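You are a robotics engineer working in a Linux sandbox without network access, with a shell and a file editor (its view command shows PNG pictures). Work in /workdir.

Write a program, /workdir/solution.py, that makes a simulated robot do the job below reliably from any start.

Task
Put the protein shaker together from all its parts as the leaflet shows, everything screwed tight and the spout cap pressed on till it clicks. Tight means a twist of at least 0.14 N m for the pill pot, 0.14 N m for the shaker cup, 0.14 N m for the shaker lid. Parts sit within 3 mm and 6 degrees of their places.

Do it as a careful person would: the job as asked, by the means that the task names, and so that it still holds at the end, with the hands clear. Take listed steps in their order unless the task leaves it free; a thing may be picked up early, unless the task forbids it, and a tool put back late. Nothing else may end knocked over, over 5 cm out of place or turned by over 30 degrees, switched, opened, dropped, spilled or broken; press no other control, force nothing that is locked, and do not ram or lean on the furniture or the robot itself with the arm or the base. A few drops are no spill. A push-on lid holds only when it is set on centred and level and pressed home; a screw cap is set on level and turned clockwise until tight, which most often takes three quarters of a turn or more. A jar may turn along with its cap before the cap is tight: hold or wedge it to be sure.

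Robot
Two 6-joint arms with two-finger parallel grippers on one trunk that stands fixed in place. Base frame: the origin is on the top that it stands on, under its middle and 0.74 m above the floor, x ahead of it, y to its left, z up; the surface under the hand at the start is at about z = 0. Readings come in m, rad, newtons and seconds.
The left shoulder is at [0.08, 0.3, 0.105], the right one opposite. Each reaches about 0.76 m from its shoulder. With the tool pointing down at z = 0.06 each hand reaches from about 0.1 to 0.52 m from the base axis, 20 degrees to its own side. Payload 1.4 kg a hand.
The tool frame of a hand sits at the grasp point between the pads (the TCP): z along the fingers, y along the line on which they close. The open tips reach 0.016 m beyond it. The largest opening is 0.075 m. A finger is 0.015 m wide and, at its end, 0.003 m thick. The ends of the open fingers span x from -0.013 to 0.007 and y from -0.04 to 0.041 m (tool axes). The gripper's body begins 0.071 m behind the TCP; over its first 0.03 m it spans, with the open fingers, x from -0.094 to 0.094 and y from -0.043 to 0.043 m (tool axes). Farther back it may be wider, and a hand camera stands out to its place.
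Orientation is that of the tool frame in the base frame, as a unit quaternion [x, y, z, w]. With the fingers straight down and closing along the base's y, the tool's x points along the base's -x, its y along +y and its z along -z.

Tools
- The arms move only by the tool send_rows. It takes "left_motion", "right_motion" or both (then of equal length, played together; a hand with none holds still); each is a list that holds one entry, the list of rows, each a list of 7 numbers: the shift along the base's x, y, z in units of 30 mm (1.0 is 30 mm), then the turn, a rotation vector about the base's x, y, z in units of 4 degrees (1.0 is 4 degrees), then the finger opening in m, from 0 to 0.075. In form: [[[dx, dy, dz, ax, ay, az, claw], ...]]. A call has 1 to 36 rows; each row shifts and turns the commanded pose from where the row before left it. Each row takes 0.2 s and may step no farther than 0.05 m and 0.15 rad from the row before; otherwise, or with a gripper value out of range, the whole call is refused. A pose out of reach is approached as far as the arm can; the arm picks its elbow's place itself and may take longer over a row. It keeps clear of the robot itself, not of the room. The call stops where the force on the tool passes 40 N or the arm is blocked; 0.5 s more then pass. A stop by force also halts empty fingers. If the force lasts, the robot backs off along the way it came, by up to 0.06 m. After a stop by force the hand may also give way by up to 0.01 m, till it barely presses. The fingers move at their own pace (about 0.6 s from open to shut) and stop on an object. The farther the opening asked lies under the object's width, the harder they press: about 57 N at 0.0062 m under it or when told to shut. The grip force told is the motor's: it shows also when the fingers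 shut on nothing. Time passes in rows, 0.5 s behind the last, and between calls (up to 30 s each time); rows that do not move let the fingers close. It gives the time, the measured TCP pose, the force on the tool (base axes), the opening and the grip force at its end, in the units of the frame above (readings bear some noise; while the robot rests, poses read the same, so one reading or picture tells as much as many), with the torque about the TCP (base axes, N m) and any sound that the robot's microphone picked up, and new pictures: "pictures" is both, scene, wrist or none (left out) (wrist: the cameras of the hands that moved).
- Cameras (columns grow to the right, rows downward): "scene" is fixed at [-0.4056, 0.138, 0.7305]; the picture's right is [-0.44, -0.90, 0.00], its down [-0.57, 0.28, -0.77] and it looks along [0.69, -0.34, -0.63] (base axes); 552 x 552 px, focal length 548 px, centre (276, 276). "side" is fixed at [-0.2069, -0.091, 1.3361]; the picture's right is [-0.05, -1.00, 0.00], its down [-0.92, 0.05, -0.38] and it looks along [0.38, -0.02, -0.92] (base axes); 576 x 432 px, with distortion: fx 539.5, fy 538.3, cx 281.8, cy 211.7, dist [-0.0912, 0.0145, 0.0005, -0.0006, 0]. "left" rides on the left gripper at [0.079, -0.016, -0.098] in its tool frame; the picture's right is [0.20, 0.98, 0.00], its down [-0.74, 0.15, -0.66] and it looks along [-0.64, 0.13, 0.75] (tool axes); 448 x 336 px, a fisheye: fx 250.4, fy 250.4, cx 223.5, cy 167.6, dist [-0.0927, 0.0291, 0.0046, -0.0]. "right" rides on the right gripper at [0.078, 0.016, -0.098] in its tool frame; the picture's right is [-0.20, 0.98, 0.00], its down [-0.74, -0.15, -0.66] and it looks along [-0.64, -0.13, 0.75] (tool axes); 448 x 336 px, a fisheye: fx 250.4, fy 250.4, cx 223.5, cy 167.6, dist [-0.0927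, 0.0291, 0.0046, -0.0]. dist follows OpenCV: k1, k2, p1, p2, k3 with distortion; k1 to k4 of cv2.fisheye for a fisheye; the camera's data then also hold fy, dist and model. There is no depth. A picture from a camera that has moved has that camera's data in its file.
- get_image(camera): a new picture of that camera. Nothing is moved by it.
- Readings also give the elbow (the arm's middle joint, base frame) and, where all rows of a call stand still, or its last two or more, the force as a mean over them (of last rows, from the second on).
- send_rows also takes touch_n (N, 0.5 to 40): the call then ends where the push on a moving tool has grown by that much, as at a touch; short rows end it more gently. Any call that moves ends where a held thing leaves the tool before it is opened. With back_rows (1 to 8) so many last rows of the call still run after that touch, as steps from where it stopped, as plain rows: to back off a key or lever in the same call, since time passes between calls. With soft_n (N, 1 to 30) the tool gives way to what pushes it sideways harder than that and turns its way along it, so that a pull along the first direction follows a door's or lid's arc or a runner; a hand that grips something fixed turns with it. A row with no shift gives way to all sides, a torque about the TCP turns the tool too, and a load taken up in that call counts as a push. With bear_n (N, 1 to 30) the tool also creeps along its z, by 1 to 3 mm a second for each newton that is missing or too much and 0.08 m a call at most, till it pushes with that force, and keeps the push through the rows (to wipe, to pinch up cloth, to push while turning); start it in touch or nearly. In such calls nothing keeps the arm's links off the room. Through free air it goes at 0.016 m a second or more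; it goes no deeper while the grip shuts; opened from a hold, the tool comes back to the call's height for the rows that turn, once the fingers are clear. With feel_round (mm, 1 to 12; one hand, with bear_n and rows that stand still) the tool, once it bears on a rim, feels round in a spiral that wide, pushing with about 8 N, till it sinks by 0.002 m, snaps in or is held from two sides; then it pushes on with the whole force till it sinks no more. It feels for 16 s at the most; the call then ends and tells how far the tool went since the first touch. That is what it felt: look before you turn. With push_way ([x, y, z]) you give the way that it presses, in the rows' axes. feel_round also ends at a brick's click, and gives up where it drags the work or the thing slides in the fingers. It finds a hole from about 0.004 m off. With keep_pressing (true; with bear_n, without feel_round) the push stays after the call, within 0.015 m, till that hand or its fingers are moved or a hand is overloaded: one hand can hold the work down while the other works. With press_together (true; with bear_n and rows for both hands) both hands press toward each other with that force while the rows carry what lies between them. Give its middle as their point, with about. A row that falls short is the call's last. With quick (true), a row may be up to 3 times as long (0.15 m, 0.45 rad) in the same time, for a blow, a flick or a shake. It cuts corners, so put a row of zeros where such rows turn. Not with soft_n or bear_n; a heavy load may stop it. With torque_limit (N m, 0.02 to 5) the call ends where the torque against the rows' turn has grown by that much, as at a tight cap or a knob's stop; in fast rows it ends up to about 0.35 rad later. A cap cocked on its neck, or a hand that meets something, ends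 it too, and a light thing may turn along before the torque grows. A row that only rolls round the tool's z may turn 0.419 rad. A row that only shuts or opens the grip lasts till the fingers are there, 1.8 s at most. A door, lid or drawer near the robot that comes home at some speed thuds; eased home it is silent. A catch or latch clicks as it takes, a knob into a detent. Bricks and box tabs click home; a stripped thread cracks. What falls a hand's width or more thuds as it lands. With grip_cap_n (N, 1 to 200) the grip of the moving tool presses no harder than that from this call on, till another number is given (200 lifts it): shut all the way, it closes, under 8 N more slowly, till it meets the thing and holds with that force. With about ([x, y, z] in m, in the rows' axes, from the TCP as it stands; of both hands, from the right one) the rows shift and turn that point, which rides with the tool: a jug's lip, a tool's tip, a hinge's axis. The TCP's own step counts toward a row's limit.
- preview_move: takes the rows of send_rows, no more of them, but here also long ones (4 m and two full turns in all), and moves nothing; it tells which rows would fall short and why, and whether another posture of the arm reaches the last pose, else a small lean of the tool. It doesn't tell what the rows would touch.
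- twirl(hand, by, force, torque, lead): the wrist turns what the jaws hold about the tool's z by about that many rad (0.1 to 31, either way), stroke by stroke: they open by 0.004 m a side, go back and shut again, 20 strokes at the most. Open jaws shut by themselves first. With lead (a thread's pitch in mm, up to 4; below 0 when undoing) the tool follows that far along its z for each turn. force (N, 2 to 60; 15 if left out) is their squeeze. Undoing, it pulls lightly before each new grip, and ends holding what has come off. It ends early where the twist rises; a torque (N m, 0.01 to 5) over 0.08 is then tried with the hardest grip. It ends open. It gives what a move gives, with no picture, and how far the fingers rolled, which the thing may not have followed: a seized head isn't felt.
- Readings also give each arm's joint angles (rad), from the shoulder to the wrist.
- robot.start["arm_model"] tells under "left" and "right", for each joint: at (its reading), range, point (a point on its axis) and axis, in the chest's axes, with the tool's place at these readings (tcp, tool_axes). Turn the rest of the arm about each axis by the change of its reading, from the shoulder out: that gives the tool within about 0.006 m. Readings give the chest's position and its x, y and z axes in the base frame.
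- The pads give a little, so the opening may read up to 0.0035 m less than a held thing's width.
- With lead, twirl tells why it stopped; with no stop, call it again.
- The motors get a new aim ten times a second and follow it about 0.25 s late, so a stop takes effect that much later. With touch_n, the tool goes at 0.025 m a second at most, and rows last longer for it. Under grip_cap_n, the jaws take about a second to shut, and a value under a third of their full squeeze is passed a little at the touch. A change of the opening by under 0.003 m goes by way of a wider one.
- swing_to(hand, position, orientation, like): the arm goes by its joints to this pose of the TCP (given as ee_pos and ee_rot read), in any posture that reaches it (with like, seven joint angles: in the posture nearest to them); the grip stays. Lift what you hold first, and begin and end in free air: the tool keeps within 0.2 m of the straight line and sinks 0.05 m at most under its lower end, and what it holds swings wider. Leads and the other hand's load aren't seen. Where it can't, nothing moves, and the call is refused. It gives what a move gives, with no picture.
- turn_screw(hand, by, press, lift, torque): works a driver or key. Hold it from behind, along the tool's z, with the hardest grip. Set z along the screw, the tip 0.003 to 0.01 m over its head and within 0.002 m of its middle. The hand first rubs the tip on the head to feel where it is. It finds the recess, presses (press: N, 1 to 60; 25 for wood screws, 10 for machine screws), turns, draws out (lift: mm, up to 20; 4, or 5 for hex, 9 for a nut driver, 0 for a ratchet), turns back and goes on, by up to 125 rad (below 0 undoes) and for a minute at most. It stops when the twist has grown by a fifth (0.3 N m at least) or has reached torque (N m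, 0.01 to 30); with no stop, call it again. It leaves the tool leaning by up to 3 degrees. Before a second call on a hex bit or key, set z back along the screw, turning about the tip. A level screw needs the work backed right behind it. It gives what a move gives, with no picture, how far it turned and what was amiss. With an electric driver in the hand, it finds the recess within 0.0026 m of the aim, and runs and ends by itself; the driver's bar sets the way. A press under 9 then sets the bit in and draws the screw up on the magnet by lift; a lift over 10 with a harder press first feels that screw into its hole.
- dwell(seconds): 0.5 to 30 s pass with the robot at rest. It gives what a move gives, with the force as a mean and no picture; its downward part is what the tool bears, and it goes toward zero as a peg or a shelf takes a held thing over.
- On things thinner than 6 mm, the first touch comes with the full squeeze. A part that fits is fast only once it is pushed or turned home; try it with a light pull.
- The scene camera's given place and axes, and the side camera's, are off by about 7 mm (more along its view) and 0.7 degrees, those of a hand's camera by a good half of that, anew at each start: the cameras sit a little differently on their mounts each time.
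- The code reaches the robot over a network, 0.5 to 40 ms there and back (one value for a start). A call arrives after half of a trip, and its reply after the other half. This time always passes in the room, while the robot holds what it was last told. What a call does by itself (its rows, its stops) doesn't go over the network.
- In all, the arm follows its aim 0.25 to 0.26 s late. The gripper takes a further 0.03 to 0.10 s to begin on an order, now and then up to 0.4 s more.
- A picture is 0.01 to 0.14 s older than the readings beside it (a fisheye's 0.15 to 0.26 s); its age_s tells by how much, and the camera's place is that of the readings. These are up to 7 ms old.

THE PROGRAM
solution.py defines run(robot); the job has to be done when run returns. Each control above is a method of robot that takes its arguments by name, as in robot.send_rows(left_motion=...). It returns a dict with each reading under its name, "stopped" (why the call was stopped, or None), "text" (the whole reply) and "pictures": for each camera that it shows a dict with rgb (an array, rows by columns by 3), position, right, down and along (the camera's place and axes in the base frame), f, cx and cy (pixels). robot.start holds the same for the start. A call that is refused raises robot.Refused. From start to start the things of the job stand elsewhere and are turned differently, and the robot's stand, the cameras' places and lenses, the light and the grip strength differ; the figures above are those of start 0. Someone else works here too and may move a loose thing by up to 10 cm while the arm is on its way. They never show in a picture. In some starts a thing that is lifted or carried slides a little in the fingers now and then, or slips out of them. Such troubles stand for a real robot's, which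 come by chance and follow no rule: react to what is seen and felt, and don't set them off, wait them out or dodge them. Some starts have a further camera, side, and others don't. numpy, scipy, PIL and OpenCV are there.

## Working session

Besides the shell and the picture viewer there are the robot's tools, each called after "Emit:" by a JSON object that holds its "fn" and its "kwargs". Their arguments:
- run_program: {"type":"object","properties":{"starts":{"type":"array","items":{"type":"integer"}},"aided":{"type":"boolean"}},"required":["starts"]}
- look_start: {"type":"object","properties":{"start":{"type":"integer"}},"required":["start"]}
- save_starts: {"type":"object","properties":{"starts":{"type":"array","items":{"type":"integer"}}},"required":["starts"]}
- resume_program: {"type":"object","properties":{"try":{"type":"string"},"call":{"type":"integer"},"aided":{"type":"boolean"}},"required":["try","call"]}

Start 0 reads:
time: 0.0
left_ee_pos: [0.3078, 0.2976, 0.1809]
left_ee_rot: [-0.002, 0.969, -0.003, 0.248]
left_force: [-0.9, -0.5, -0.7]
left_ft_torque: [0.0, -0.02, 0.04]
left_width: 0.075
left_grasp_force: 0.0
left_joint angles: [0.007, -0.363, 0.0, 1.932, 1.073, 1.569, 0.01]
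left_elbow: [-0.0138, 0.3, 0.352]
right_ee_pos: [0.3994, -0.2977, 0.1136]
right_ee_rot: [0.003, 1.0, 0.002, 0.003]
right_force: [0.1, -0.7, 0.1]
right_ft_torque: [0.04, 0.01, 0.0]
right_width: 0.075
right_grasp_force: 0.1
right_joint angles: [0.003, 0.429, 0.0, 1.346, 1.361, 1.567, 0.009]
right_elbow: [0.1901, -0.2989, 0.3451]
chest position: [0.0001, 0.0, 0.1049]
chest axes: [[1.0, 0.0, 0.0], [0.0, 1.0, 0.0], [0.0, 0.0, 1.0]]
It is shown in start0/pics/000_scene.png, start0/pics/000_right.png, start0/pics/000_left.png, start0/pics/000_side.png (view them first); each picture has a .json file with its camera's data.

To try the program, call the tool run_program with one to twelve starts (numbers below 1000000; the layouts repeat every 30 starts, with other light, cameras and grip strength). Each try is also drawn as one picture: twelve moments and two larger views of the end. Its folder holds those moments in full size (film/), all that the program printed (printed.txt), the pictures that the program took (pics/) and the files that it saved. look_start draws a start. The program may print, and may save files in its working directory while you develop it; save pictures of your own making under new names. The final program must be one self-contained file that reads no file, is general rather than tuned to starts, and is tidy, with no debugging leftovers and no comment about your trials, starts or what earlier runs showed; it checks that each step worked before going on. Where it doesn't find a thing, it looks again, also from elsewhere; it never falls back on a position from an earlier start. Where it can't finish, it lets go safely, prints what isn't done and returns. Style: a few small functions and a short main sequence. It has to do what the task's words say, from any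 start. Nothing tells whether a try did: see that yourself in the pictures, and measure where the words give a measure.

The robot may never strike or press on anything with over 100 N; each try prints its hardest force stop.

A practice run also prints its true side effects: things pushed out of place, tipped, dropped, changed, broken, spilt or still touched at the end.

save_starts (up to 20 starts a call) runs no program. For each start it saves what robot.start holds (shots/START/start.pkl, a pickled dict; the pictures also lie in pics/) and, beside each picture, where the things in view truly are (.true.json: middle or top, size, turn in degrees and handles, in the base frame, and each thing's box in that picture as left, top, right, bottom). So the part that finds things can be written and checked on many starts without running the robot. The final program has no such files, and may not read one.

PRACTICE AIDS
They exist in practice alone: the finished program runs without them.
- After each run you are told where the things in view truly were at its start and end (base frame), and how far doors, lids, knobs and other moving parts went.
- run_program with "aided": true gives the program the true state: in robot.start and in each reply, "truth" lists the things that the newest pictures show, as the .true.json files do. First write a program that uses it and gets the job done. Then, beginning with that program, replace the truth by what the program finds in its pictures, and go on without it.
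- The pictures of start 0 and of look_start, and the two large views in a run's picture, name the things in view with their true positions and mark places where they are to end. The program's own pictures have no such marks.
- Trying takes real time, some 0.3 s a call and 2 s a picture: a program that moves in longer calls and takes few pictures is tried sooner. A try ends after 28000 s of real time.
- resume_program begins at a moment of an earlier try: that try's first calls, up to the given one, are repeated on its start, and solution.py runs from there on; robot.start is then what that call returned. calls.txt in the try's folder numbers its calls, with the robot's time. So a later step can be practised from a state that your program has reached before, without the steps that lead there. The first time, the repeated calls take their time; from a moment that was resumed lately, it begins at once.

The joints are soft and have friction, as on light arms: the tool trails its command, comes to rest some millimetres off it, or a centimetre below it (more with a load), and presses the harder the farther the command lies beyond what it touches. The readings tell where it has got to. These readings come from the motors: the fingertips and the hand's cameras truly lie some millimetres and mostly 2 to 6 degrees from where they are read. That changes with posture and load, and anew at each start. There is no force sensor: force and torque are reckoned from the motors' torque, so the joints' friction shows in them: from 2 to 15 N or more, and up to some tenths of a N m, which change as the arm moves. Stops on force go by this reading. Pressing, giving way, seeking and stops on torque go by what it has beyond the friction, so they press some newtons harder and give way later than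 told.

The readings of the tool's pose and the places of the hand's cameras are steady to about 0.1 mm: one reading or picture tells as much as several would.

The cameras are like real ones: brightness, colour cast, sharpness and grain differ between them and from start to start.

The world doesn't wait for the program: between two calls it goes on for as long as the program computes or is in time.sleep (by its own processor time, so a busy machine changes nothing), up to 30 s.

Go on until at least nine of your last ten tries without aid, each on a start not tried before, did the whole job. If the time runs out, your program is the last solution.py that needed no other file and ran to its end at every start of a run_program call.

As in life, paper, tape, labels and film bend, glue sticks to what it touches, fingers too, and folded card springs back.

```bash
cd /workdir; ls -laR . | head -60; cat start0/pics/*.json; nproc; free -g; python3 -c "import sys, numpy, scipy, cv2, PIL; print(sys.version, numpy.__version__, scipy.__version__, cv2.__version__, PIL.__version__)"
```

```text
.:
total 16
drwxr-xr-x  4 agent agent 4096 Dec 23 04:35 .
drwxr-xr-x 22 root  root  4096 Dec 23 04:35 ..
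drwxr-xr-x  2 agent agent 4096 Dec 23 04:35 pics
drwxr-xr-x  3 agent agent 4096 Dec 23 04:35 start0

./pics:
total 8
drwxr-xr-x 2 agent agent 4096 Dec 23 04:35 .
drwxr-xr-x 4 agent agent 4096 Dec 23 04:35 ..

./start0:
total 12
drwxr-xr-x 3 agent agent 4096 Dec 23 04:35 .
drwxr-xr-x 4 agent agent 4096 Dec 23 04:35 ..
drwxr-xr-x 2 agent agent 4096 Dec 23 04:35 pics

./start0/pics:
total 1232
drwxr-xr-x 2 agent agent   4096 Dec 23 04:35 .
drwxr-xr-x 3 agent agent   4096 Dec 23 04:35 ..
-rw-r--r-- 1 agent agent    273 Jan  1  1970 000_left.json
-rw-r--r-- 1 agent agent 197286 Jan  1  1970 000_left.png
-rw-r--r-- 1 agent agent    272 Jan  1  1970 000_right.json
-rw-r--r-- 1 agent agent 190042 Jan  1  1970 000_right.png
-rw-r--r-- 1 agent agent    199 Jan  1  1970 000_scene.json
-rw-r--r-- 1 agent agent 473897 Jan  1  1970 000_scene.png
-rw-r--r-- 1 agent agent    278 Jan  1  1970 000_side.json
-rw-r--r-- 1 agent agent 367820 Jan  1  1970 000_side.png
{"position": [0.1909, 0.2821, 0.2289], "right": [-0.1805, 0.9781, -0.1042], "down": [0.3313, 0.1602, 0.9298], "along": [0.9261, 0.1333, -0.3529], "f": 250.4, "cx": 223.5, "cy": 167.6, "fy": 250.4, "dist": [-0.0927, 0.0291, 0.0046, -0.0], "model": "fisheye", "age_s": 0.201}{"position": [0.32, -0.2814, 0.2102], "right": [0.2086, 0.9779, 0.0047], "down": [0.7331, -0.1596, 0.6612], "along": [0.6474, -0.1344, -0.7503], "f": 250.4, "cx": 223.5, "cy": 167.6, "fy": 250.4, "dist": [-0.0927, 0.0291, 0.0046, -0.0], "model": "fisheye", "age_s": 0.169}{"position": [-0.4056, 0.138, 0.7305], "right": [-0.4415, -0.8973, 0.0], "down": [-0.5678, 0.2794, -0.7743], "along": [0.6948, -0.3419, -0.6328], "f": 548.5, "cx": 276.0, "cy": 276.0, "age_s": 0.042}{"position": [-0.2069, -0.091, 1.3361], "right": [-0.0539, -0.9985, 0.0], "down": [-0.9216, 0.0497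, -0.3848], "along": [0.3843, -0.0207, -0.923], "f": 539.5, "cx": 281.8, "cy": 211.7, "fy": 538.3, "dist": [-0.0912, 0.0145, 0.0005, -0.0006, 0], "model": "radial", "age_s": 0.022}2
               total        used        free      shared  buff/cache   available
Mem:               3           0           3           0           0           3
Swap:              0           0           0
3.13.15 (main, Aug  5 2026, 12:25:43) [GCC 15.3.0] 2.3.5 1.16.1 4.12.0 12.3.0
```

View /workdir/start0/pics/000_scene.png

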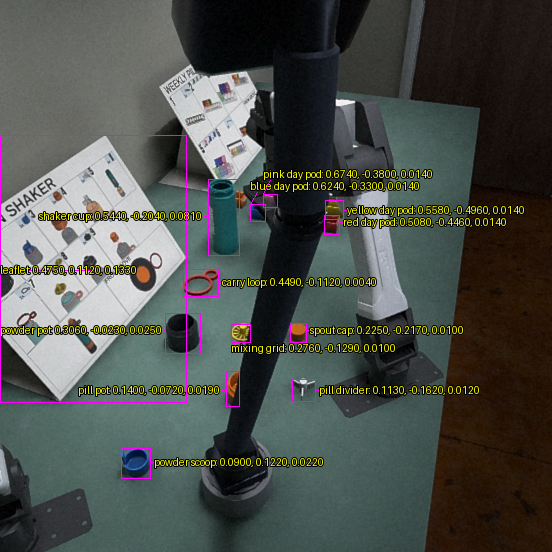

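View /workdir/start0/pics/000_right.png

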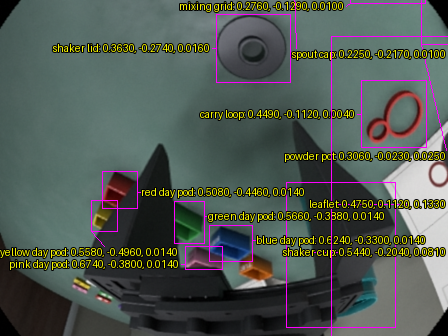

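View /workdir/start0/pics/000_left.png

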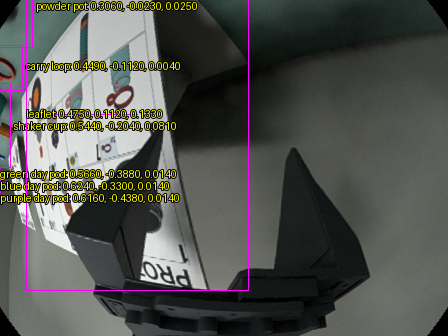

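View /workdir/start0/pics/000_side.png

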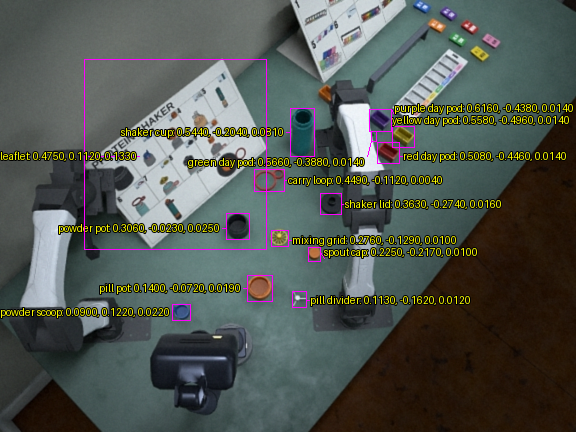

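Emit:
{"fn": "save_starts", "kwargs": {"starts": [0,1,2,3,4,5,6,7,8,9,10,11,12,13,14,15,16,17,18,19]}}

```text
shots/0: start.pkl, pics/000_scene.true.json, pics/000_right.true.json, pics/000_left.true.json, pics/000_side.true.json
shots/1: start.pkl, pics/000_scene.true.json, pics/000_right.true.json, pics/000_left.true.json, pics/000_side.true.json
shots/2: start.pkl, pics/000_scene.true.json, pics/000_right.true.json, pics/000_left.true.json, pics/000_side.true.json
shots/3: start.pkl, pics/000_scene.true.json, pics/000_right.true.json, pics/000_left.true.json, pics/000_side.true.json
shots/4: start.pkl, pics/000_scene.true.json, pics/000_right.true.json, pics/000_left.true.json, pics/000_side.true.json
shots/5: start.pkl, pics/000_scene.true.json, pics/000_right.true.json, pics/000_left.true.json, pics/000_side.true.json
shots/6: start.pkl, pics/000_scene.true.json, pics/000_right.true.json, pics/000_left.true.json, pics/000_side.true.json
shots/7: start.pkl, pics/000_scene.true.json, pics/000_right.true.json, pics/000_left.true.json, pics/000_side.true.json
shots/8: start.pkl, pics/000_scene.true.json, pics/000_right.true.json, pics/000_left.true.json, pics/000_side.true.json
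shots/9: start.pkl, pics/000_scene.true.json, pics/000_right.true.json, pics/000_left.true.json, pics/000_side.true.json
shots/10: start.pkl, pics/000_scene.true.json, pics/000_right.true.json, pics/000_left.true.json, pics/000_side.true.json
shots/11: start.pkl, pics/000_scene.true.json, pics/000_right.true.json, pics/000_left.true.json, pics/000_side.true.json
shots/12: start.pkl, pics/000_scene.true.json, pics/000_right.true.json, pics/000_left.true.json, pics/000_side.true.json
shots/13: start.pkl, pics/000_scene.true.json, pics/000_right.true.json, pics/000_left.true.json, pics/000_side.true.json
shots/14: start.pkl, pics/000_scene.true.json, pics/000_right.true.json, pics/000_left.true.json, pics/000_side.true.json
shots/15: start.pkl, pics/000_scene.true.json, pics/000_right.true.json, pics/000_left.true.json, pics/000_side.true.json
shots/16: start.pkl, pics/000_scene.true.json, pics/000_right.true.json, pics/000_left.true.json, pics/000_side.true.json
shots/17: start.pkl, pics/000_scene.true.json, pics/000_right.true.json, pics/000_left.true.json, pics/000_side.true.json
shots/18: start.pkl, pics/000_scene.true.json, pics/000_right.true.json, pics/000_left.true.json, pics/000_side.true.json
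shots/19: start.pkl, pics/000_scene.true.json, pics/000_right.true.json, pics/000_left.true.json, pics/000_side.true.json
```

Emit:
{"fn": "save_starts", "kwargs": {"starts": [20,21,22,23,24,25,26,27,28,29]}}

```text
shots/20: start.pkl, pics/000_scene.true.json, pics/000_right.true.json, pics/000_left.true.json, pics/000_side.true.json
shots/21: start.pkl, pics/000_scene.true.json, pics/000_right.true.json, pics/000_left.true.json, pics/000_side.true.json
shots/22: start.pkl, pics/000_scene.true.json, pics/000_right.true.json, pics/000_left.true.json, pics/000_side.true.json
shots/23: start.pkl, pics/000_scene.true.json, pics/000_right.true.json, pics/000_left.true.json, pics/000_side.true.json
shots/24: start.pkl, pics/000_scene.true.json, pics/000_right.true.json, pics/000_left.true.json, pics/000_side.true.json
shots/25: start.pkl, pics/000_scene.true.json, pics/000_right.true.json, pics/000_left.true.json, pics/000_side.true.json
shots/26: start.pkl, pics/000_scene.true.json, pics/000_right.true.json, pics/000_left.true.json, pics/000_side.true.json
shots/27: start.pkl, pics/000_scene.true.json, pics/000_right.true.json, pics/000_left.true.json, pics/000_side.true.json
shots/28: start.pkl, pics/000_scene.true.json, pics/000_right.true.json, pics/000_left.true.json, pics/000_side.true.json
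shots/29: start.pkl, pics/000_scene.true.json, pics/000_right.true.json, pics/000_left.true.json, pics/000_side.true.json
```

```bash
cd /workdir; ls -R shots/0; cat shots/0/pics/000_side.true.json; echo; python3 -c "
import pickle
d=pickle.load(open('shots/0/start.pkl','rb'))
for k,v in d.items():
    if k=='pictures':
        for c,p in v.items(): print(c,{a:(b.shape if a=='rgb' else b) for a,b in p.items()})
    else: print(k,repr(v))
"; pip list 2>/dev/null
```

```text
shots/0:
pics
start.pkl

shots/0/pics:
000_left.json
000_left.png
000_left.true.json
000_right.json
000_right.png
000_right.true.json
000_scene.json
000_scene.png
000_scene.true.json
000_side.json
000_side.png
000_side.true.json
{"time_s": 0.0, "things": [{"name": "powder pot", "centre": [0.306, -0.023, 0.025], "size": [0.058, 0.058, 0.049], "yaw": 176.0, "tilt": 0, "foot_top_z": [0.0, 0.049], "box": [226, 213, 249, 239]}, {"name": "powder scoop", "centre": [0.09, 0.122, 0.022], "size": [0.036, 0.036, 0.043], "yaw": 77.0, "tilt": 0, "foot_top_z": [0.0, 0.043], "box": [172, 304, 190, 320]}, {"name": "pill divider", "centre": [0.113, -0.162, 0.012], "size": [0.039, 0.034, 0.024], "yaw": -63.0, "tilt": 0, "foot_top_z": [0.0, 0.025], "box": [292, 291, 306, 307]}, {"name": "carry loop", "centre": [0.449, -0.112, 0.004], "size": [0.085, 0.059, 0.008], "yaw": -62.0, "tilt": 0, "foot_top_z": [0.0, 0.008], "box": [254, 169, 284, 191]}, {"name": "mixing grid", "centre": [0.276, -0.129, 0.01], "size": [0.044, 0.043, 0.02], "yaw": -45.0, "tilt": 0, "foot_top_z": [0.0, 0.02], "box": [271, 230, 288, 246]}, {"name": "pill pot", "centre": [0.14, -0.072, 0.019], "size": [0.058, 0.058, 0.038], "yaw": -137.0, "tilt": 0, "foot_top_z": [0.0, 0.038], "box": [247, 275, 272, 301]}, {"name": "shaker cup", "centre": [0.544, -0.204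, 0.081], "size": [0.058, 0.058, 0.162], "yaw": 151.0, "tilt": 0, "foot_top_z": [0.0, 0.162], "box": [290, 108, 314, 156]}, {"name": "shaker lid", "centre": [0.363, -0.274, 0.016], "size": [0.058, 0.058, 0.032], "yaw": -121.0, "tilt": 0, "foot_top_z": [0.0, 0.032], "box": [320, 193, 341, 214]}, {"name": "spout cap", "centre": [0.225, -0.217, 0.01], "size": [0.03, 0.03, 0.02], "yaw": 156.0, "tilt": 0, "foot_top_z": [0.0, 0.02], "box": [308, 247, 320, 261]}, {"name": "red day pod", "centre": [0.508, -0.446, 0.014], "size": [0.032, 0.05, 0.028], "yaw": -41.0, "tilt": 0, "foot_top_z": [0.0, 0.028], "box": [377, 142, 399, 163]}, {"name": "green day pod", "centre": [0.566, -0.388, 0.014], "size": [0.032, 0.05, 0.028], "yaw": -48.0, "tilt": 0, "foot_top_z": [0.0, 0.028], "box": [371, 131, 376, 141]}, {"name": "blue day pod", "centre": [0.624, -0.33, 0.014], "size": [0.032, 0.05, 0.028], "yaw": -39.0, "tilt": 0, "foot_top_z": [0.0, 0.028]}, {"name": "leaflet", "centre": [0.475, 0.112, 0.133], "size": [0.42, 0.193, 0.265], "yaw": -48.0, "tilt": 0, "foot_top_z": [0.0, 0.265], "box": [84, 59, 266, 249]}, {"name": "yellow day pod", "centre": [0.558, -0.496, 0.014], "size": [0.032, 0.05, 0.028], "yaw": -43.0, "tilt": 0, "foot_top_z": [0.0, 0.028], "box": [392, 126, 414, 147]}, {"name": "purple day pod", "centre": [0.616, -0.438, 0.014], "size": [0.032, 0.05, 0.028], "yaw": -47.0, "tilt": 0, "foot_top_z": [0.0, 0.028], "box": [369, 109, 391, 131]}, {"name": "pink day pod", "centre": [0.674, -0.38, 0.014], "size": [0.032, 0.05, 0.028], "yaw": -42.0, "tilt": 0, "foot_top_z": [0.0, 0.028]}]}
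stopped None
text 'time: 0.0\nleft_ee_pos: [0.3078, 0.2976, 0.1809]\nleft_ee_rot: [-0.002, 0.969, -0.003, 0.248]\nleft_force: [-0.9, -0.5, -0.7]\nleft_ft_torque: [0.0, -0.02, 0.04]\nleft_width: 0.075\nleft_grasp_force: 0.0\nleft_joint angles: [0.007, -0.363, 0.0, 1.932, 1.073, 1.569, 0.01]\nleft_elbow: [-0.0138, 0.3, 0.352]\nright_ee_pos: [0.3994, -0.2977, 0.1136]\nright_ee_rot: [0.003, 1.0, 0.002, 0.003]\nright_force: [0.1, -0.7, 0.1]\nright_ft_torque: [0.04, 0.01, 0.0]\nright_width: 0.075\nright_grasp_force: 0.1\nright_joint angles: [0.003, 0.429, 0.0, 1.346, 1.361, 1.567, 0.009]\nright_elbow: [0.1901, -0.2989, 0.3451]\nchest position: [0.0001, 0.0, 0.1049]\nchest axes: [[1.0, 0.0, 0.0], [0.0, 1.0, 0.0], [0.0, 0.0, 1.0]]'
time 0.0
left_ee_pos [0.3078, 0.2976, 0.1809]
left_ee_rot [-0.002, 0.969, -0.003, 0.248]
left_force [-0.9, -0.5, -0.7]
left_ft_torque [0.0, -0.02, 0.04]
left_width 0.075
left_grasp_force 0.0
left_joint angles [0.007, -0.363, 0.0, 1.932, 1.073, 1.569, 0.01]
left_elbow [-0.0138, 0.3, 0.352]
right_ee_pos [0.3994, -0.2977, 0.1136]
right_ee_rot [0.003, 1.0, 0.002, 0.003]
right_force [0.1, -0.7, 0.1]
right_ft_torque [0.04, 0.01, 0.0]
right_width 0.075
right_grasp_force 0.1
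right_joint angles [0.003, 0.429, 0.0, 1.346, 1.361, 1.567, 0.009]
right_elbow [0.1901, -0.2989, 0.3451]
chest position [0.0001, 0.0, 0.1049]
chest axes [[1.0, 0.0, 0.0], [0.0, 1.0, 0.0], [0.0, 0.0, 1.0]]
scene {'position': array([-0.4056,  0.138 ,  0.7305]), 'right': array([-0.4415, -0.8973,  0.    ]), 'down': array([-0.5678,  0.2794, -0.7743]), 'along': array([ 0.6948, -0.3419, -0.6328]), 'f': 548.5, 'cx': 276.0, 'cy': 276.0, 'age_s': 0.042, 'rgb': (552, 552, 3)}
right {'position': array([ 0.32  , -0.2814,  0.2102]), 'right': array([0.2086, 0.9779, 0.0047]), 'down': array([ 0.7331, -0.1596,  0.6612]), 'along': array([ 0.6474, -0.1344, -0.7503]), 'f': 250.4, 'cx': 223.5, 'cy': 167.6, 'fy': 250.4, 'dist': array([-0.0927,  0.0291,  0.0046, -0.    ]), 'model': 'fisheye', 'age_s': 0.169, 'rgb': (336, 448, 3)}
left {'position': array([0.1909, 0.2821, 0.2289]), 'right': array([-0.1805,  0.9781, -0.1042]), 'down': array([0.3313, 0.1602, 0.9298]), 'along': array([ 0.9261,  0.1333, -0.3529]), 'f': 250.4, 'cx': 223.5, 'cy': 167.6, 'fy': 250.4, 'dist': array([-0.0927,  0.0291,  0.0046, -0.    ]), 'model': 'fisheye', 'age_s': 0.201, 'rgb': (336, 448, 3)}
side {'position': array([-0.2069, -0.091 ,  1.3361]), 'right': array([-0.0539, -0.9985,  0.    ]), 'down': array([-0.9216,  0.0497, -0.3848]), 'along': array([ 0.3843, -0.0207, -0.923 ]), 'f': 539.5, 'cx': 281.8, 'cy': 211.7, 'fy': 538.3, 'dist': array([-0.0912,  0.0145,  0.0005, -0.0006,  0.    ]), 'model': 'radial', 'age_s': 0.022, 'rgb': (432, 576, 3)}
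arm_model {'left': {'at': [0.00611, -0.3639, 0.0, 1.93121, 1.07268, 1.56923, 0.01082], 'range': [[-2.58309, 3.01942], [-1.53589, 2.05949], [0.0, 0.0], [0.03491, 3.05433], [-1.53589, 1.53589], [0.03491, 3.10669], [-2.05949, 2.05949]], 'point': [[0.06, 0.3, -0.0409], [0.08, 0.2999, 0.0], [0.08, 0.2999, 0.0], [-0.014, 0.3004, 0.2467], [0.2308, 0.2989, 0.3076], [0.301, 0.2985, 0.2617], [0.2834, 0.2986, 0.2117]], 'axis': [[0.0, 0.0, -1.0], [0.0062, 1.0, 0.0], [0.0, 0.0, 0.0], [0.0062, 1.0, 0.0], [0.0062, 1.0, 0.0], [0.8769, -0.0054, 0.4807], [-0.4807, 0.0045, 0.8769]], 'slides': [False, False, False, False, False, False, False], 'tcp': [0.3078, 0.2977, 0.0757], 'tool_axes': [[-0.8769, -0.0053, -0.4807], [-0.0025, 1.0, -0.0065], [0.4807, -0.0045, -0.8769]]}, 'right': {'at': [0.00367, 0.42865, 0.0, 1.34582, 1.36083, 1.56713, 0.00925], 'range': [[-2.58309, 3.01942], [-1.53589, 2.05949], [0.0, 0.0], [0.03491, 3.05433], [-1.53589, 1.53589], [0.03491, 3.10669], [-2.05949, 2.05949]], 'point': [[0.06, -0.3, -0.0409], [0.08, -0.2999, 0.0], [0.08, -0.2999, 0.0], [0.1897, -0.2995, 0.2402], [0.4418, -0.2986, 0.2494], [0.4818, -0.2985, 0.1756], [0.4425, -0.2985, 0.1401]], 'axis': [[0.0, 0.0, 1.0], [-0.0037, 1.0, 0.0], [0.0, 0.0, 0.0], [-0.0037, 1.0, 0.0], [-0.0037, 1.0, 0.0], [-1.0, -0.0037, -0.0063], [0.0063, 0.0036, -1.0]], 'slides': [False, False, False, False, False, False, False], 'tcp': [0.3993, -0.2978, 0.0088], 'tool_axes': [[-1.0, 0.0056, -0.0063], [0.0056, 1.0, 0.0037], [0.0063, 0.0036, -1.0]]}}
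```

```bash
cd /workdir; mkdir -p v; cat > tools.py <<'E'
import pickle, json, numpy as np, cv2, glob, os
from PIL import Image
def load(s): return pickle.load(open(f'/workdir/shots/{s}/start.pkl','rb'))
def truth(s):
    T={}
    for f in glob.glob(f'/workdir/shots/{s}/pics/*.true.json'):
        for t in json.load(open(f))['things']: T.setdefault(t['name'],t)
    return T
def sheet(ims,cols,fn,scale=1.0):
    h=max(i.shape[0] for i in ims); w=max(i.shape[1] for i in ims)
    rows=(len(ims)+cols-1)//cols
    S=np.zeros((rows*h,cols*w,3),np.uint8)
    for k,i in enumerate(ims):
        S[(k//cols)*h:(k//cols)*h+i.shape[0],(k%cols)*w:(k%cols)*w+i.shape[1]]=i
    if scale!=1: S=cv2.resize(S,None,fx=scale,fy=scale,interpolation=cv2.INTER_CUBIC if scale>1 else cv2.INTER_AREA)
    Image.fromarray(S).save(fn)
E
python3 -c "
from tools import *
names=['powder pot','powder scoop','pill divider','carry loop','mixing grid','pill pot','shaker cup','shaker lid','spout cap','leaflet']
for s in range(30):
    d=load(s); T=truth(s)
    print(s,list(d['pictures']),d['left_ee_pos'],d['right_ee_pos'])
    print('   ','; '.join(n[:9]+' '+(str(T[n]['centre'][:2]) if n in T else '-') for n in names), T['leaflet']['yaw'] if 'leaflet' in T else '', [n for n in T if n not in names][:3])
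d=load(0)
sheet([d['pictures']['scene']['rgb']],1,'v/a.png',2)
"
```

```text
0 ['scene', 'right', 'left', 'side'] [0.3078, 0.2976, 0.1809] [0.3994, -0.2977, 0.1136]
    powder po [0.306, -0.023]; powder sc [0.09, 0.122]; pill divi [0.113, -0.162]; carry loo [0.449, -0.112]; mixing gr [0.276, -0.129]; pill pot [0.14, -0.072]; shaker cu [0.544, -0.204]; shaker li [0.363, -0.274]; spout cap [0.225, -0.217]; leaflet [0.475, 0.112] -48.0 ['red day pod', 'green day pod', 'blue day pod']
1 ['scene', 'right', 'left', 'side'] [0.3073, 0.298, 0.1806] [0.3984, -0.2972, 0.131]
    powder po [0.143, 0.009]; powder sc [0.204, 0.148]; pill divi [0.367, -0.074]; carry loo [0.323, -0.232]; mixing gr [0.176, -0.231]; pill pot [0.314, 0.069]; shaker cu [0.259, -0.366]; shaker li [0.254, -0.109]; spout cap [0.505, -0.28]; leaflet [0.522, 0.083] -45.0 ['red day pod', 'green day pod', 'blue day pod']
2 ['scene', 'right', 'left', 'side'] [0.3008, 0.2419, 0.2953] [0.3995, -0.2973, 0.1311]
    powder po [0.416, -0.387]; powder sc [0.152, -0.1]; pill divi [0.251, -0.138]; carry loo [0.487, -0.257]; mixing gr [0.098, 0.142]; pill pot [0.259, 0.032]; shaker cu [0.626, -0.29]; shaker li [0.22, -0.383]; spout cap [0.301, -0.105]; leaflet [0.451, 0.066] -45.0 ['green day pod', 'red day pod', 'blue day pod']
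3 ['scene', 'right', 'left', 'side'] [0.3993, 0.2973, 0.1224] [0.3996, -0.2977, 0.1308]
    powder po [0.156, -0.126]; powder sc [0.247, -0.016]; pill divi [0.456, 0.009]; carry loo [0.341, -0.406]; mixing gr [0.238, -0.12]; pill pot [0.352, -0.302]; shaker cu [0.368, -0.067]; shaker li [0.178, -0.28]; spout cap [0.371, -0.228]; leaflet [0.628, -0.21] -90.0 ['blue day pod', 'green day pod', 'red day pod']
4 ['scene', 'right', 'left', 'side'] [0.308, 0.2972, 0.1809] [0.3982, -0.2976, 0.1311]
    powder po [0.359, -0.123]; powder sc [0.441, -0.208]; pill divi [0.087, -0.089]; carry loo [0.513, -0.154]; mixing gr [0.276, -0.175]; pill pot [0.292, -0.041]; shaker cu [0.252, -0.427]; shaker li [0.405, -0.288]; spout cap [0.185, -0.096]; leaflet [0.522, 0.083] -45.0 ['red day pod', 'green day pod', 'blue day pod']
5 ['scene', 'right', 'left', 'side'] [0.3075, 0.2973, 0.1807] [0.3984, -0.2975, 0.131]
    powder po [0.275, -0.103]; powder sc [0.303, -0.223]; pill divi [0.422, -0.166]; carry loo [0.369, -0.048]; mixing gr [0.161, -0.232]; pill pot [0.268, 0.072]; shaker cu [0.326, -0.404]; shaker li [0.466, -0.268]; spout cap [0.603, -0.357]; leaflet [0.512, 0.096] -45.0 ['red day pod', 'green day pod', 'blue day pod']
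6 ['scene', 'right', 'left', 'side'] [0.2999, 0.2417, 0.1295] [0.3993, -0.2973, 0.1307]
    powder po [0.314, -0.009]; powder sc [0.452, -0.205]; pill divi [0.203, -0.052]; carry loo [0.289, -0.166]; mixing gr [0.38, -0.096]; pill pot [0.197, 0.091]; shaker cu [0.275, -0.358]; shaker li [0.079, -0.058]; spout cap [0.416, -0.398]; leaflet -  ['green day pod', 'red day pod', 'blue day pod']
7 ['scene', 'right', 'left', 'side'] [0.3077, 0.2976, 0.1806] [0.3989, -0.2973, 0.1185]
    powder po [0.402, -0.165]; powder sc [0.202, -0.233]; pill divi [0.154, -0.033]; carry loo [0.572, -0.203]; mixing gr [0.28, -0.012]; pill pot [0.194, 0.044]; shaker cu [0.263, -0.113]; shaker li [0.311, -0.272]; spout cap [0.135, -0.209]; leaflet [0.464, 0.133] -47.0 ['red day pod', 'green day pod', 'blue day pod']
8 ['scene', 'right', 'left', 'side'] [0.3005, 0.2411, 0.1807] [0.3982, -0.2972, 0.1312]
    powder po [0.175, -0.157]; powder sc [0.333, -0.094]; pill divi [0.256, 0.014]; carry loo [0.475, -0.409]; mixing gr [0.156, 0.099]; pill pot [0.101, -0.093]; shaker cu [0.448, -0.2]; shaker li [0.273, -0.319]; spout cap [0.312, -0.259]; leaflet [0.503, 0.02] -45.0 ['green day pod', 'red day pod', 'blue day pod']
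9 ['scene', 'right', 'left', 'side'] [0.2999, 0.2426, 0.1342] [0.3993, -0.2976, 0.1289]
    powder po [0.268, 0.112]; powder sc [0.545, 0.167]; pill divi [0.48, -0.154]; carry loo [0.435, -0.001]; mixing gr [0.332, -0.217]; pill pot [0.379, 0.106]; shaker cu [0.549, 0.009]; shaker li [0.241, 0.022]; spout cap [0.4, -0.109]; leaflet [0.353, 0.336] -2.0 []
10 ['scene', 'right', 'left', 'side'] [0.3003, 0.2418, 0.1807] [0.3995, -0.2992, 0.1308]
    powder po [0.382, -0.348]; powder sc [0.294, -0.111]; pill divi [0.367, -0.086]; carry loo [0.23, -0.181]; mixing gr [0.135, -0.218]; pill pot [0.152, -0.042]; shaker cu [0.357, -0.231]; shaker li [0.239, -0.315]; spout cap [0.452, -0.281]; leaflet [0.486, 0.048] -45.0 ['green day pod', 'red day pod', 'blue day pod']
11 ['scene', 'right', 'left', 'side'] [0.397, 0.2971, 0.1328] [0.3969, -0.2973, 0.1314]
    powder po [0.385, -0.064]; powder sc [0.225, -0.154]; pill divi [0.137, 0.031]; carry loo [0.253, -0.065]; mixing gr [0.44, 0.126]; pill pot [0.186, -0.223]; shaker cu [0.365, -0.164]; shaker li [0.418, -0.296]; spout cap [0.252, -0.385]; leaflet [0.628, -0.11] -90.0 ['blue day pod', 'green day pod', 'red day pod']
12 ['scene', 'right', 'left', 'side'] [0.3883, 0.2194, 0.135] [0.3996, -0.2974, 0.1192]
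    powder po [0.108, 0.117]; powder sc [0.303, -0.066]; pill divi [0.294, -0.146]; carry loo [0.441, -0.017]; mixing gr [0.245, 0.136]; pill pot [0.522, -0.143]; shaker cu [0.668, 0.062]; shaker li [0.446, 0.106]; spout cap [0.318, 0.003]; leaflet [0.39, 0.343] -3.0 []
13 ['scene', 'right', 'left', 'side'] [0.2998, 0.2423, 0.1345] [0.3998, -0.2973, 0.1303]
    powder po [0.394, -0.284]; powder sc [0.213, -0.154]; pill divi [0.261, 0.026]; carry loo [0.262, -0.27]; mixing gr [0.185, -0.234]; pill pot [0.327, -0.165]; shaker cu [0.579, -0.247]; shaker li [0.386, -0.039]; spout cap [0.508, -0.361]; leaflet [0.551, 0.041] -46.0 ['red day pod', 'green day pod', 'blue day pod']
14 ['scene', 'right', 'left', 'side'] [0.3086, 0.2976, 0.1815] [0.399, -0.2973, 0.1257]
    powder po [0.238, 0.122]; powder sc [0.178, -0.258]; pill divi [0.173, 0.059]; carry loo [0.097, -0.079]; mixing gr [0.232, 0.0]; pill pot [0.369, -0.183]; shaker cu [0.527, -0.155]; shaker li [0.324, -0.112]; spout cap [0.23, -0.094]; leaflet [0.473, 0.121] -46.0 ['red day pod', 'green day pod', 'blue day pod']
15 ['scene', 'right', 'left', 'side'] [0.3071, 0.2977, 0.1807] [0.3983, -0.2977, 0.1345]
    powder po [0.448, -0.106]; powder sc [0.312, -0.173]; pill divi [0.172, -0.237]; carry loo [0.524, -0.261]; mixing gr [0.125, 0.149]; pill pot [0.227, -0.034]; shaker cu [0.301, -0.362]; shaker li [0.365, -0.021]; spout cap [0.435, -0.469]; leaflet [0.445, 0.14] -48.0 ['red day pod', 'green day pod', 'blue day pod']
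16 ['scene', 'right', 'left', 'side'] [0.3895, 0.219, 0.1249] [0.3997, -0.2976, 0.1151]
    powder po [0.564, 0.114]; powder sc [0.241, -0.068]; pill divi [0.211, 0.035]; carry loo [0.357, -0.086]; mixing gr [0.113, 0.077]; pill pot [0.391, 0.051]; shaker cu [0.495, 0.013]; shaker li [0.463, -0.163]; spout cap [0.364, 0.127]; leaflet [0.362, 0.354] 0.0 ['blue day pod', 'orange day pod', 'green day pod']
17 ['scene', 'right', 'left', 'side'] [0.3981, 0.2976, 0.1348] [0.3993, -0.2975, 0.1308]
    powder po [0.256, 0.309]; powder sc [0.206, 0.152]; pill divi [0.467, 0.242]; carry loo [0.148, 0.015]; mixing gr [0.433, 0.314]; pill pot [0.293, 0.515]; shaker cu [0.391, 0.178]; shaker li [0.295, 0.13]; spout cap [0.345, 0.003]; leaflet -  ['pink day pod', 'blue day pod', 'purple day pod']
18 ['scene', 'right', 'left', 'side'] [0.3976, 0.2974, 0.1322] [0.3988, -0.2975, 0.131]
    powder po [0.166, -0.085]; powder sc [0.257, -0.149]; pill divi [0.4, -0.025]; carry loo [0.152, -0.282]; mixing gr [0.452, -0.088]; pill pot [0.315, 0.186]; shaker cu [0.319, -0.442]; shaker li [0.371, -0.273]; spout cap [0.254, -0.03]; leaflet [0.622, -0.097] -89.0 ['blue day pod', 'green day pod', 'red day pod']
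19 ['scene', 'right', 'left', 'side'] [0.2992, 0.242, 0.1806] [0.3965, -0.2974, 0.1316]
    powder po [0.218, 0.083]; powder sc [0.325, -0.064]; pill divi [0.035, -0.098]; carry loo [0.551, -0.253]; mixing gr [0.167, -0.096]; pill pot [0.243, -0.296]; shaker cu [0.316, -0.378]; shaker li [0.401, -0.128]; spout cap [0.272, -0.114]; leaflet [0.479, 0.051] -44.0 ['green day pod', 'red day pod', 'blue day pod']
20 ['scene', 'right', 'left', 'side'] [0.3004, 0.2419, 0.1808] [0.3998, -0.2974, 0.1308]
    powder po [0.25, -0.037]; powder sc [0.13, -0.096]; pill divi [0.329, -0.079]; carry loo [0.431, -0.409]; mixing gr [0.176, -0.197]; pill pot [0.29, -0.157]; shaker cu [0.361, -0.239]; shaker li [0.247, -0.308]; spout cap [0.501, -0.238]; leaflet [0.477, 0.049] -47.0 ['green day pod', 'red day pod', 'blue day pod']
21 ['scene', 'right', 'left', 'side'] [0.3985, 0.2977, 0.1344] [0.1585, -0.5379, 0.1309]
    powder po [0.287, -0.088]; powder sc [0.466, -0.277]; pill divi [0.436, -0.041]; carry loo [0.144, -0.422]; mixing gr [0.096, -0.129]; pill pot [0.429, -0.153]; shaker cu [0.291, -0.505]; shaker li [0.289, -0.302]; spout cap [0.38, -0.492]; leaflet -  ['red day pod', 'yellow day pod', 'green day pod']
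22 ['scene', 'right', 'left', 'side'] [0.3006, 0.2418, 0.1811] [0.3998, -0.2979, 0.1309]
    powder po [0.207, -0.427]; powder sc [0.231, -0.001]; pill divi [0.389, -0.225]; carry loo [0.184, -0.106]; mixing gr [0.288, -0.206]; pill pot [0.362, -0.325]; shaker cu [0.488, -0.476]; shaker li [0.526, -0.273]; spout cap [0.424, -0.146]; leaflet [0.473, 0.031] -43.0 ['green day pod', 'red day pod', 'blue day pod']
23 ['scene', 'right', 'left', 'side'] [0.3995, 0.2971, 0.1201] [0.3971, -0.2986, 0.1313]
    powder po [0.314, 0.146]; powder sc [0.219, 0.142]; pill divi [0.211, 0.236]; carry loo [0.187, -0.157]; mixing gr [0.411, 0.097]; pill pot [0.337, 0.405]; shaker cu [0.33, -0.13]; shaker li [0.449, -0.041]; spout cap [0.293, -0.041]; leaflet -  ['blue day pod', 'green day pod', 'pink day pod']
24 ['scene', 'right', 'left', 'side'] [0.3079, 0.2979, 0.181] [0.3981, -0.2978, 0.1313]
    powder po [0.318, -0.171]; powder sc [0.262, -0.018]; pill divi [0.19, -0.217]; carry loo [0.363, -0.376]; mixing gr [0.146, -0.05]; pill pot [0.188, 0.084]; shaker cu [0.609, -0.245]; shaker li [0.442, -0.133]; spout cap [0.337, -0.005]; leaflet [0.54, 0.055] -43.0 ['red day pod', 'green day pod', 'blue day pod']
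25 ['scene', 'right', 'left', 'side'] [0.1873, 0.6262, 0.1101] [0.3987, -0.2972, 0.1309]
    powder po [0.204, 0.224]; powder sc [0.288, 0.429]; pill divi [0.263, 0.509]; carry loo [0.179, 0.102]; mixing gr [0.117, 0.478]; pill pot [0.169, 0.358]; shaker cu [0.205, -0.095]; shaker li [0.349, -0.01]; spout cap [0.185, 0.001]; leaflet [0.528, -0.5] -90.0 ['orange day pod', 'pink day pod', 'blue day pod']
26 ['scene', 'right', 'left', 'side'] [0.2998, 0.2416, 0.1327] [0.3971, -0.2977, 0.1318]
    powder po [0.424, -0.136]; powder sc [0.292, -0.085]; pill divi [0.176, 0.099]; carry loo [0.224, -0.219]; mixing gr [0.24, 0.133]; pill pot [0.173, -0.021]; shaker cu [0.641, -0.05]; shaker li [0.414, 0.121]; spout cap [0.326, -0.024]; leaflet [0.476, 0.241] -39.0 []
27 ['scene', 'right', 'left', 'side'] [0.3073, 0.2975, 0.1806] [0.3967, -0.2971, 0.1304]
    powder po [0.37, -0.07]; powder sc [0.252, 0.048]; pill divi [0.245, 0.169]; carry loo [0.198, -0.274]; mixing gr [0.297, -0.152]; pill pot [0.164, -0.175]; shaker cu [0.424, -0.142]; shaker li [0.424, -0.26]; spout cap [0.208, -0.001]; leaflet [0.492, 0.053] -49.0 ['red day pod', 'green day pod', 'blue day pod']
28 ['scene', 'right', 'left', 'side'] [0.2984, 0.2418, 0.1342] [0.3969, -0.2975, 0.1321]
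    powder po [0.43, -0.169]; powder sc [0.05, -0.146]; pill divi [0.399, -0.078]; carry loo [0.297, -0.187]; mixing gr [0.223, -0.064]; pill pot [0.193, 0.057]; shaker cu [0.496, -0.34]; shaker li [0.188, -0.255]; spout cap [0.683, -0.247]; leaflet [0.522, 0.013] -45.0 ['green day pod', 'red day pod', 'blue day pod']
29 ['scene', 'right', 'left', 'side'] [0.3085, 0.298, 0.1812] [0.3969, -0.2974, 0.1312]
    powder po [0.211, -0.205]; powder sc [0.076, 0.129]; pill divi [0.235, -0.114]; carry loo [0.327, -0.233]; mixing gr [0.335, -0.017]; pill pot [0.198, 0.041]; shaker cu [0.39, -0.144]; shaker li [0.513, -0.221]; spout cap [0.287, -0.424]; leaflet [0.514, 0.052] -46.0 ['red day pod', 'green day pod', 'blue day pod']
```

View /workdir/v/a.png

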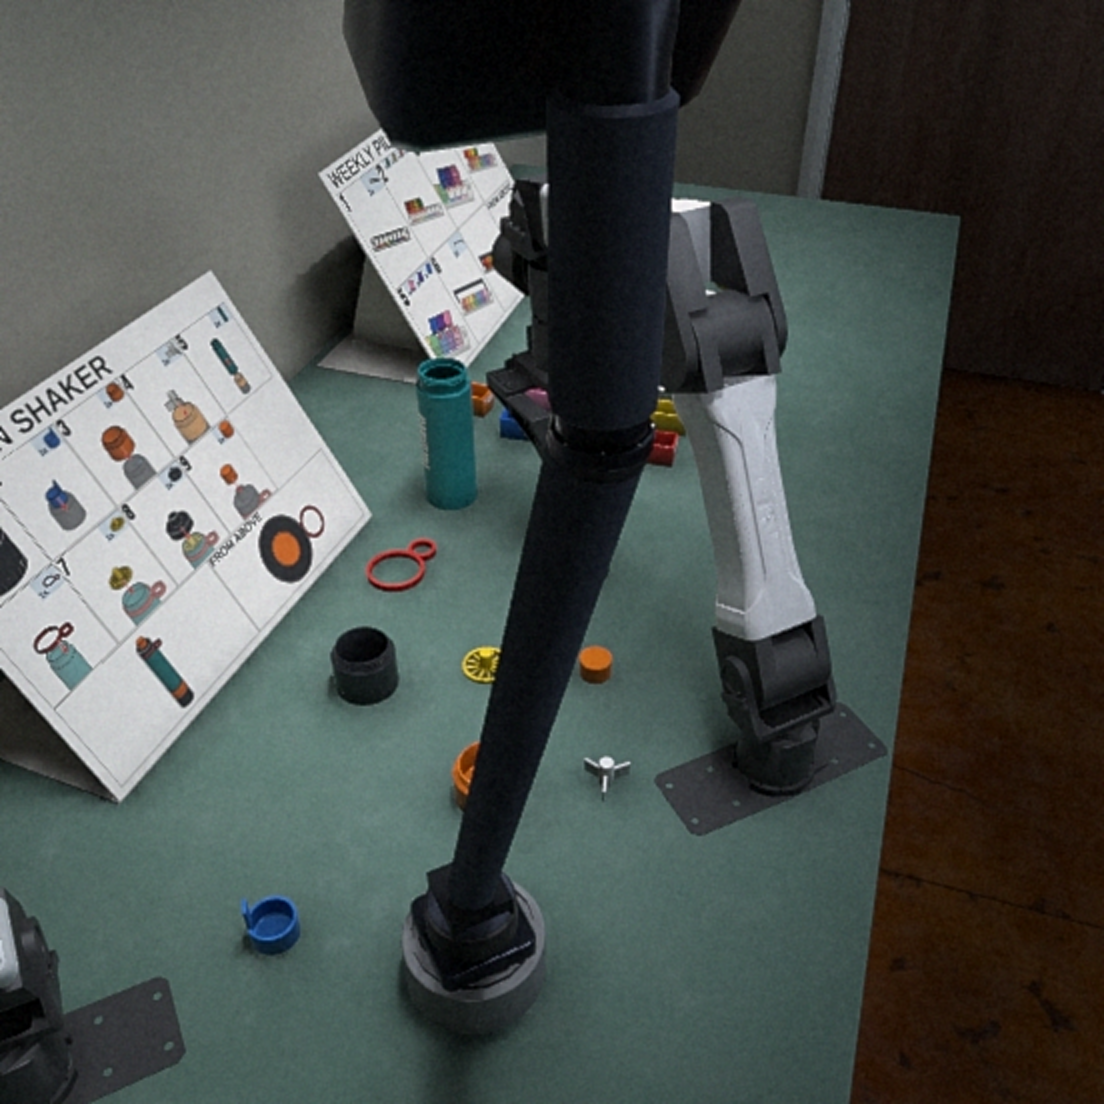

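```bash
cd /workdir; python3 -c "
from tools import *
for k in range(3):
    sheet([load(s)['pictures']['side']['rgb'] for s in range(k*10,k*10+10)][:10],3,f'v/side{k}.png')
    sheet([load(s)['pictures']['scene']['rgb'] for s in range(k*10,k*10+10)][:10],4,f'v/scene{k}.png',0.9)
"
```

```text
(no output)
```

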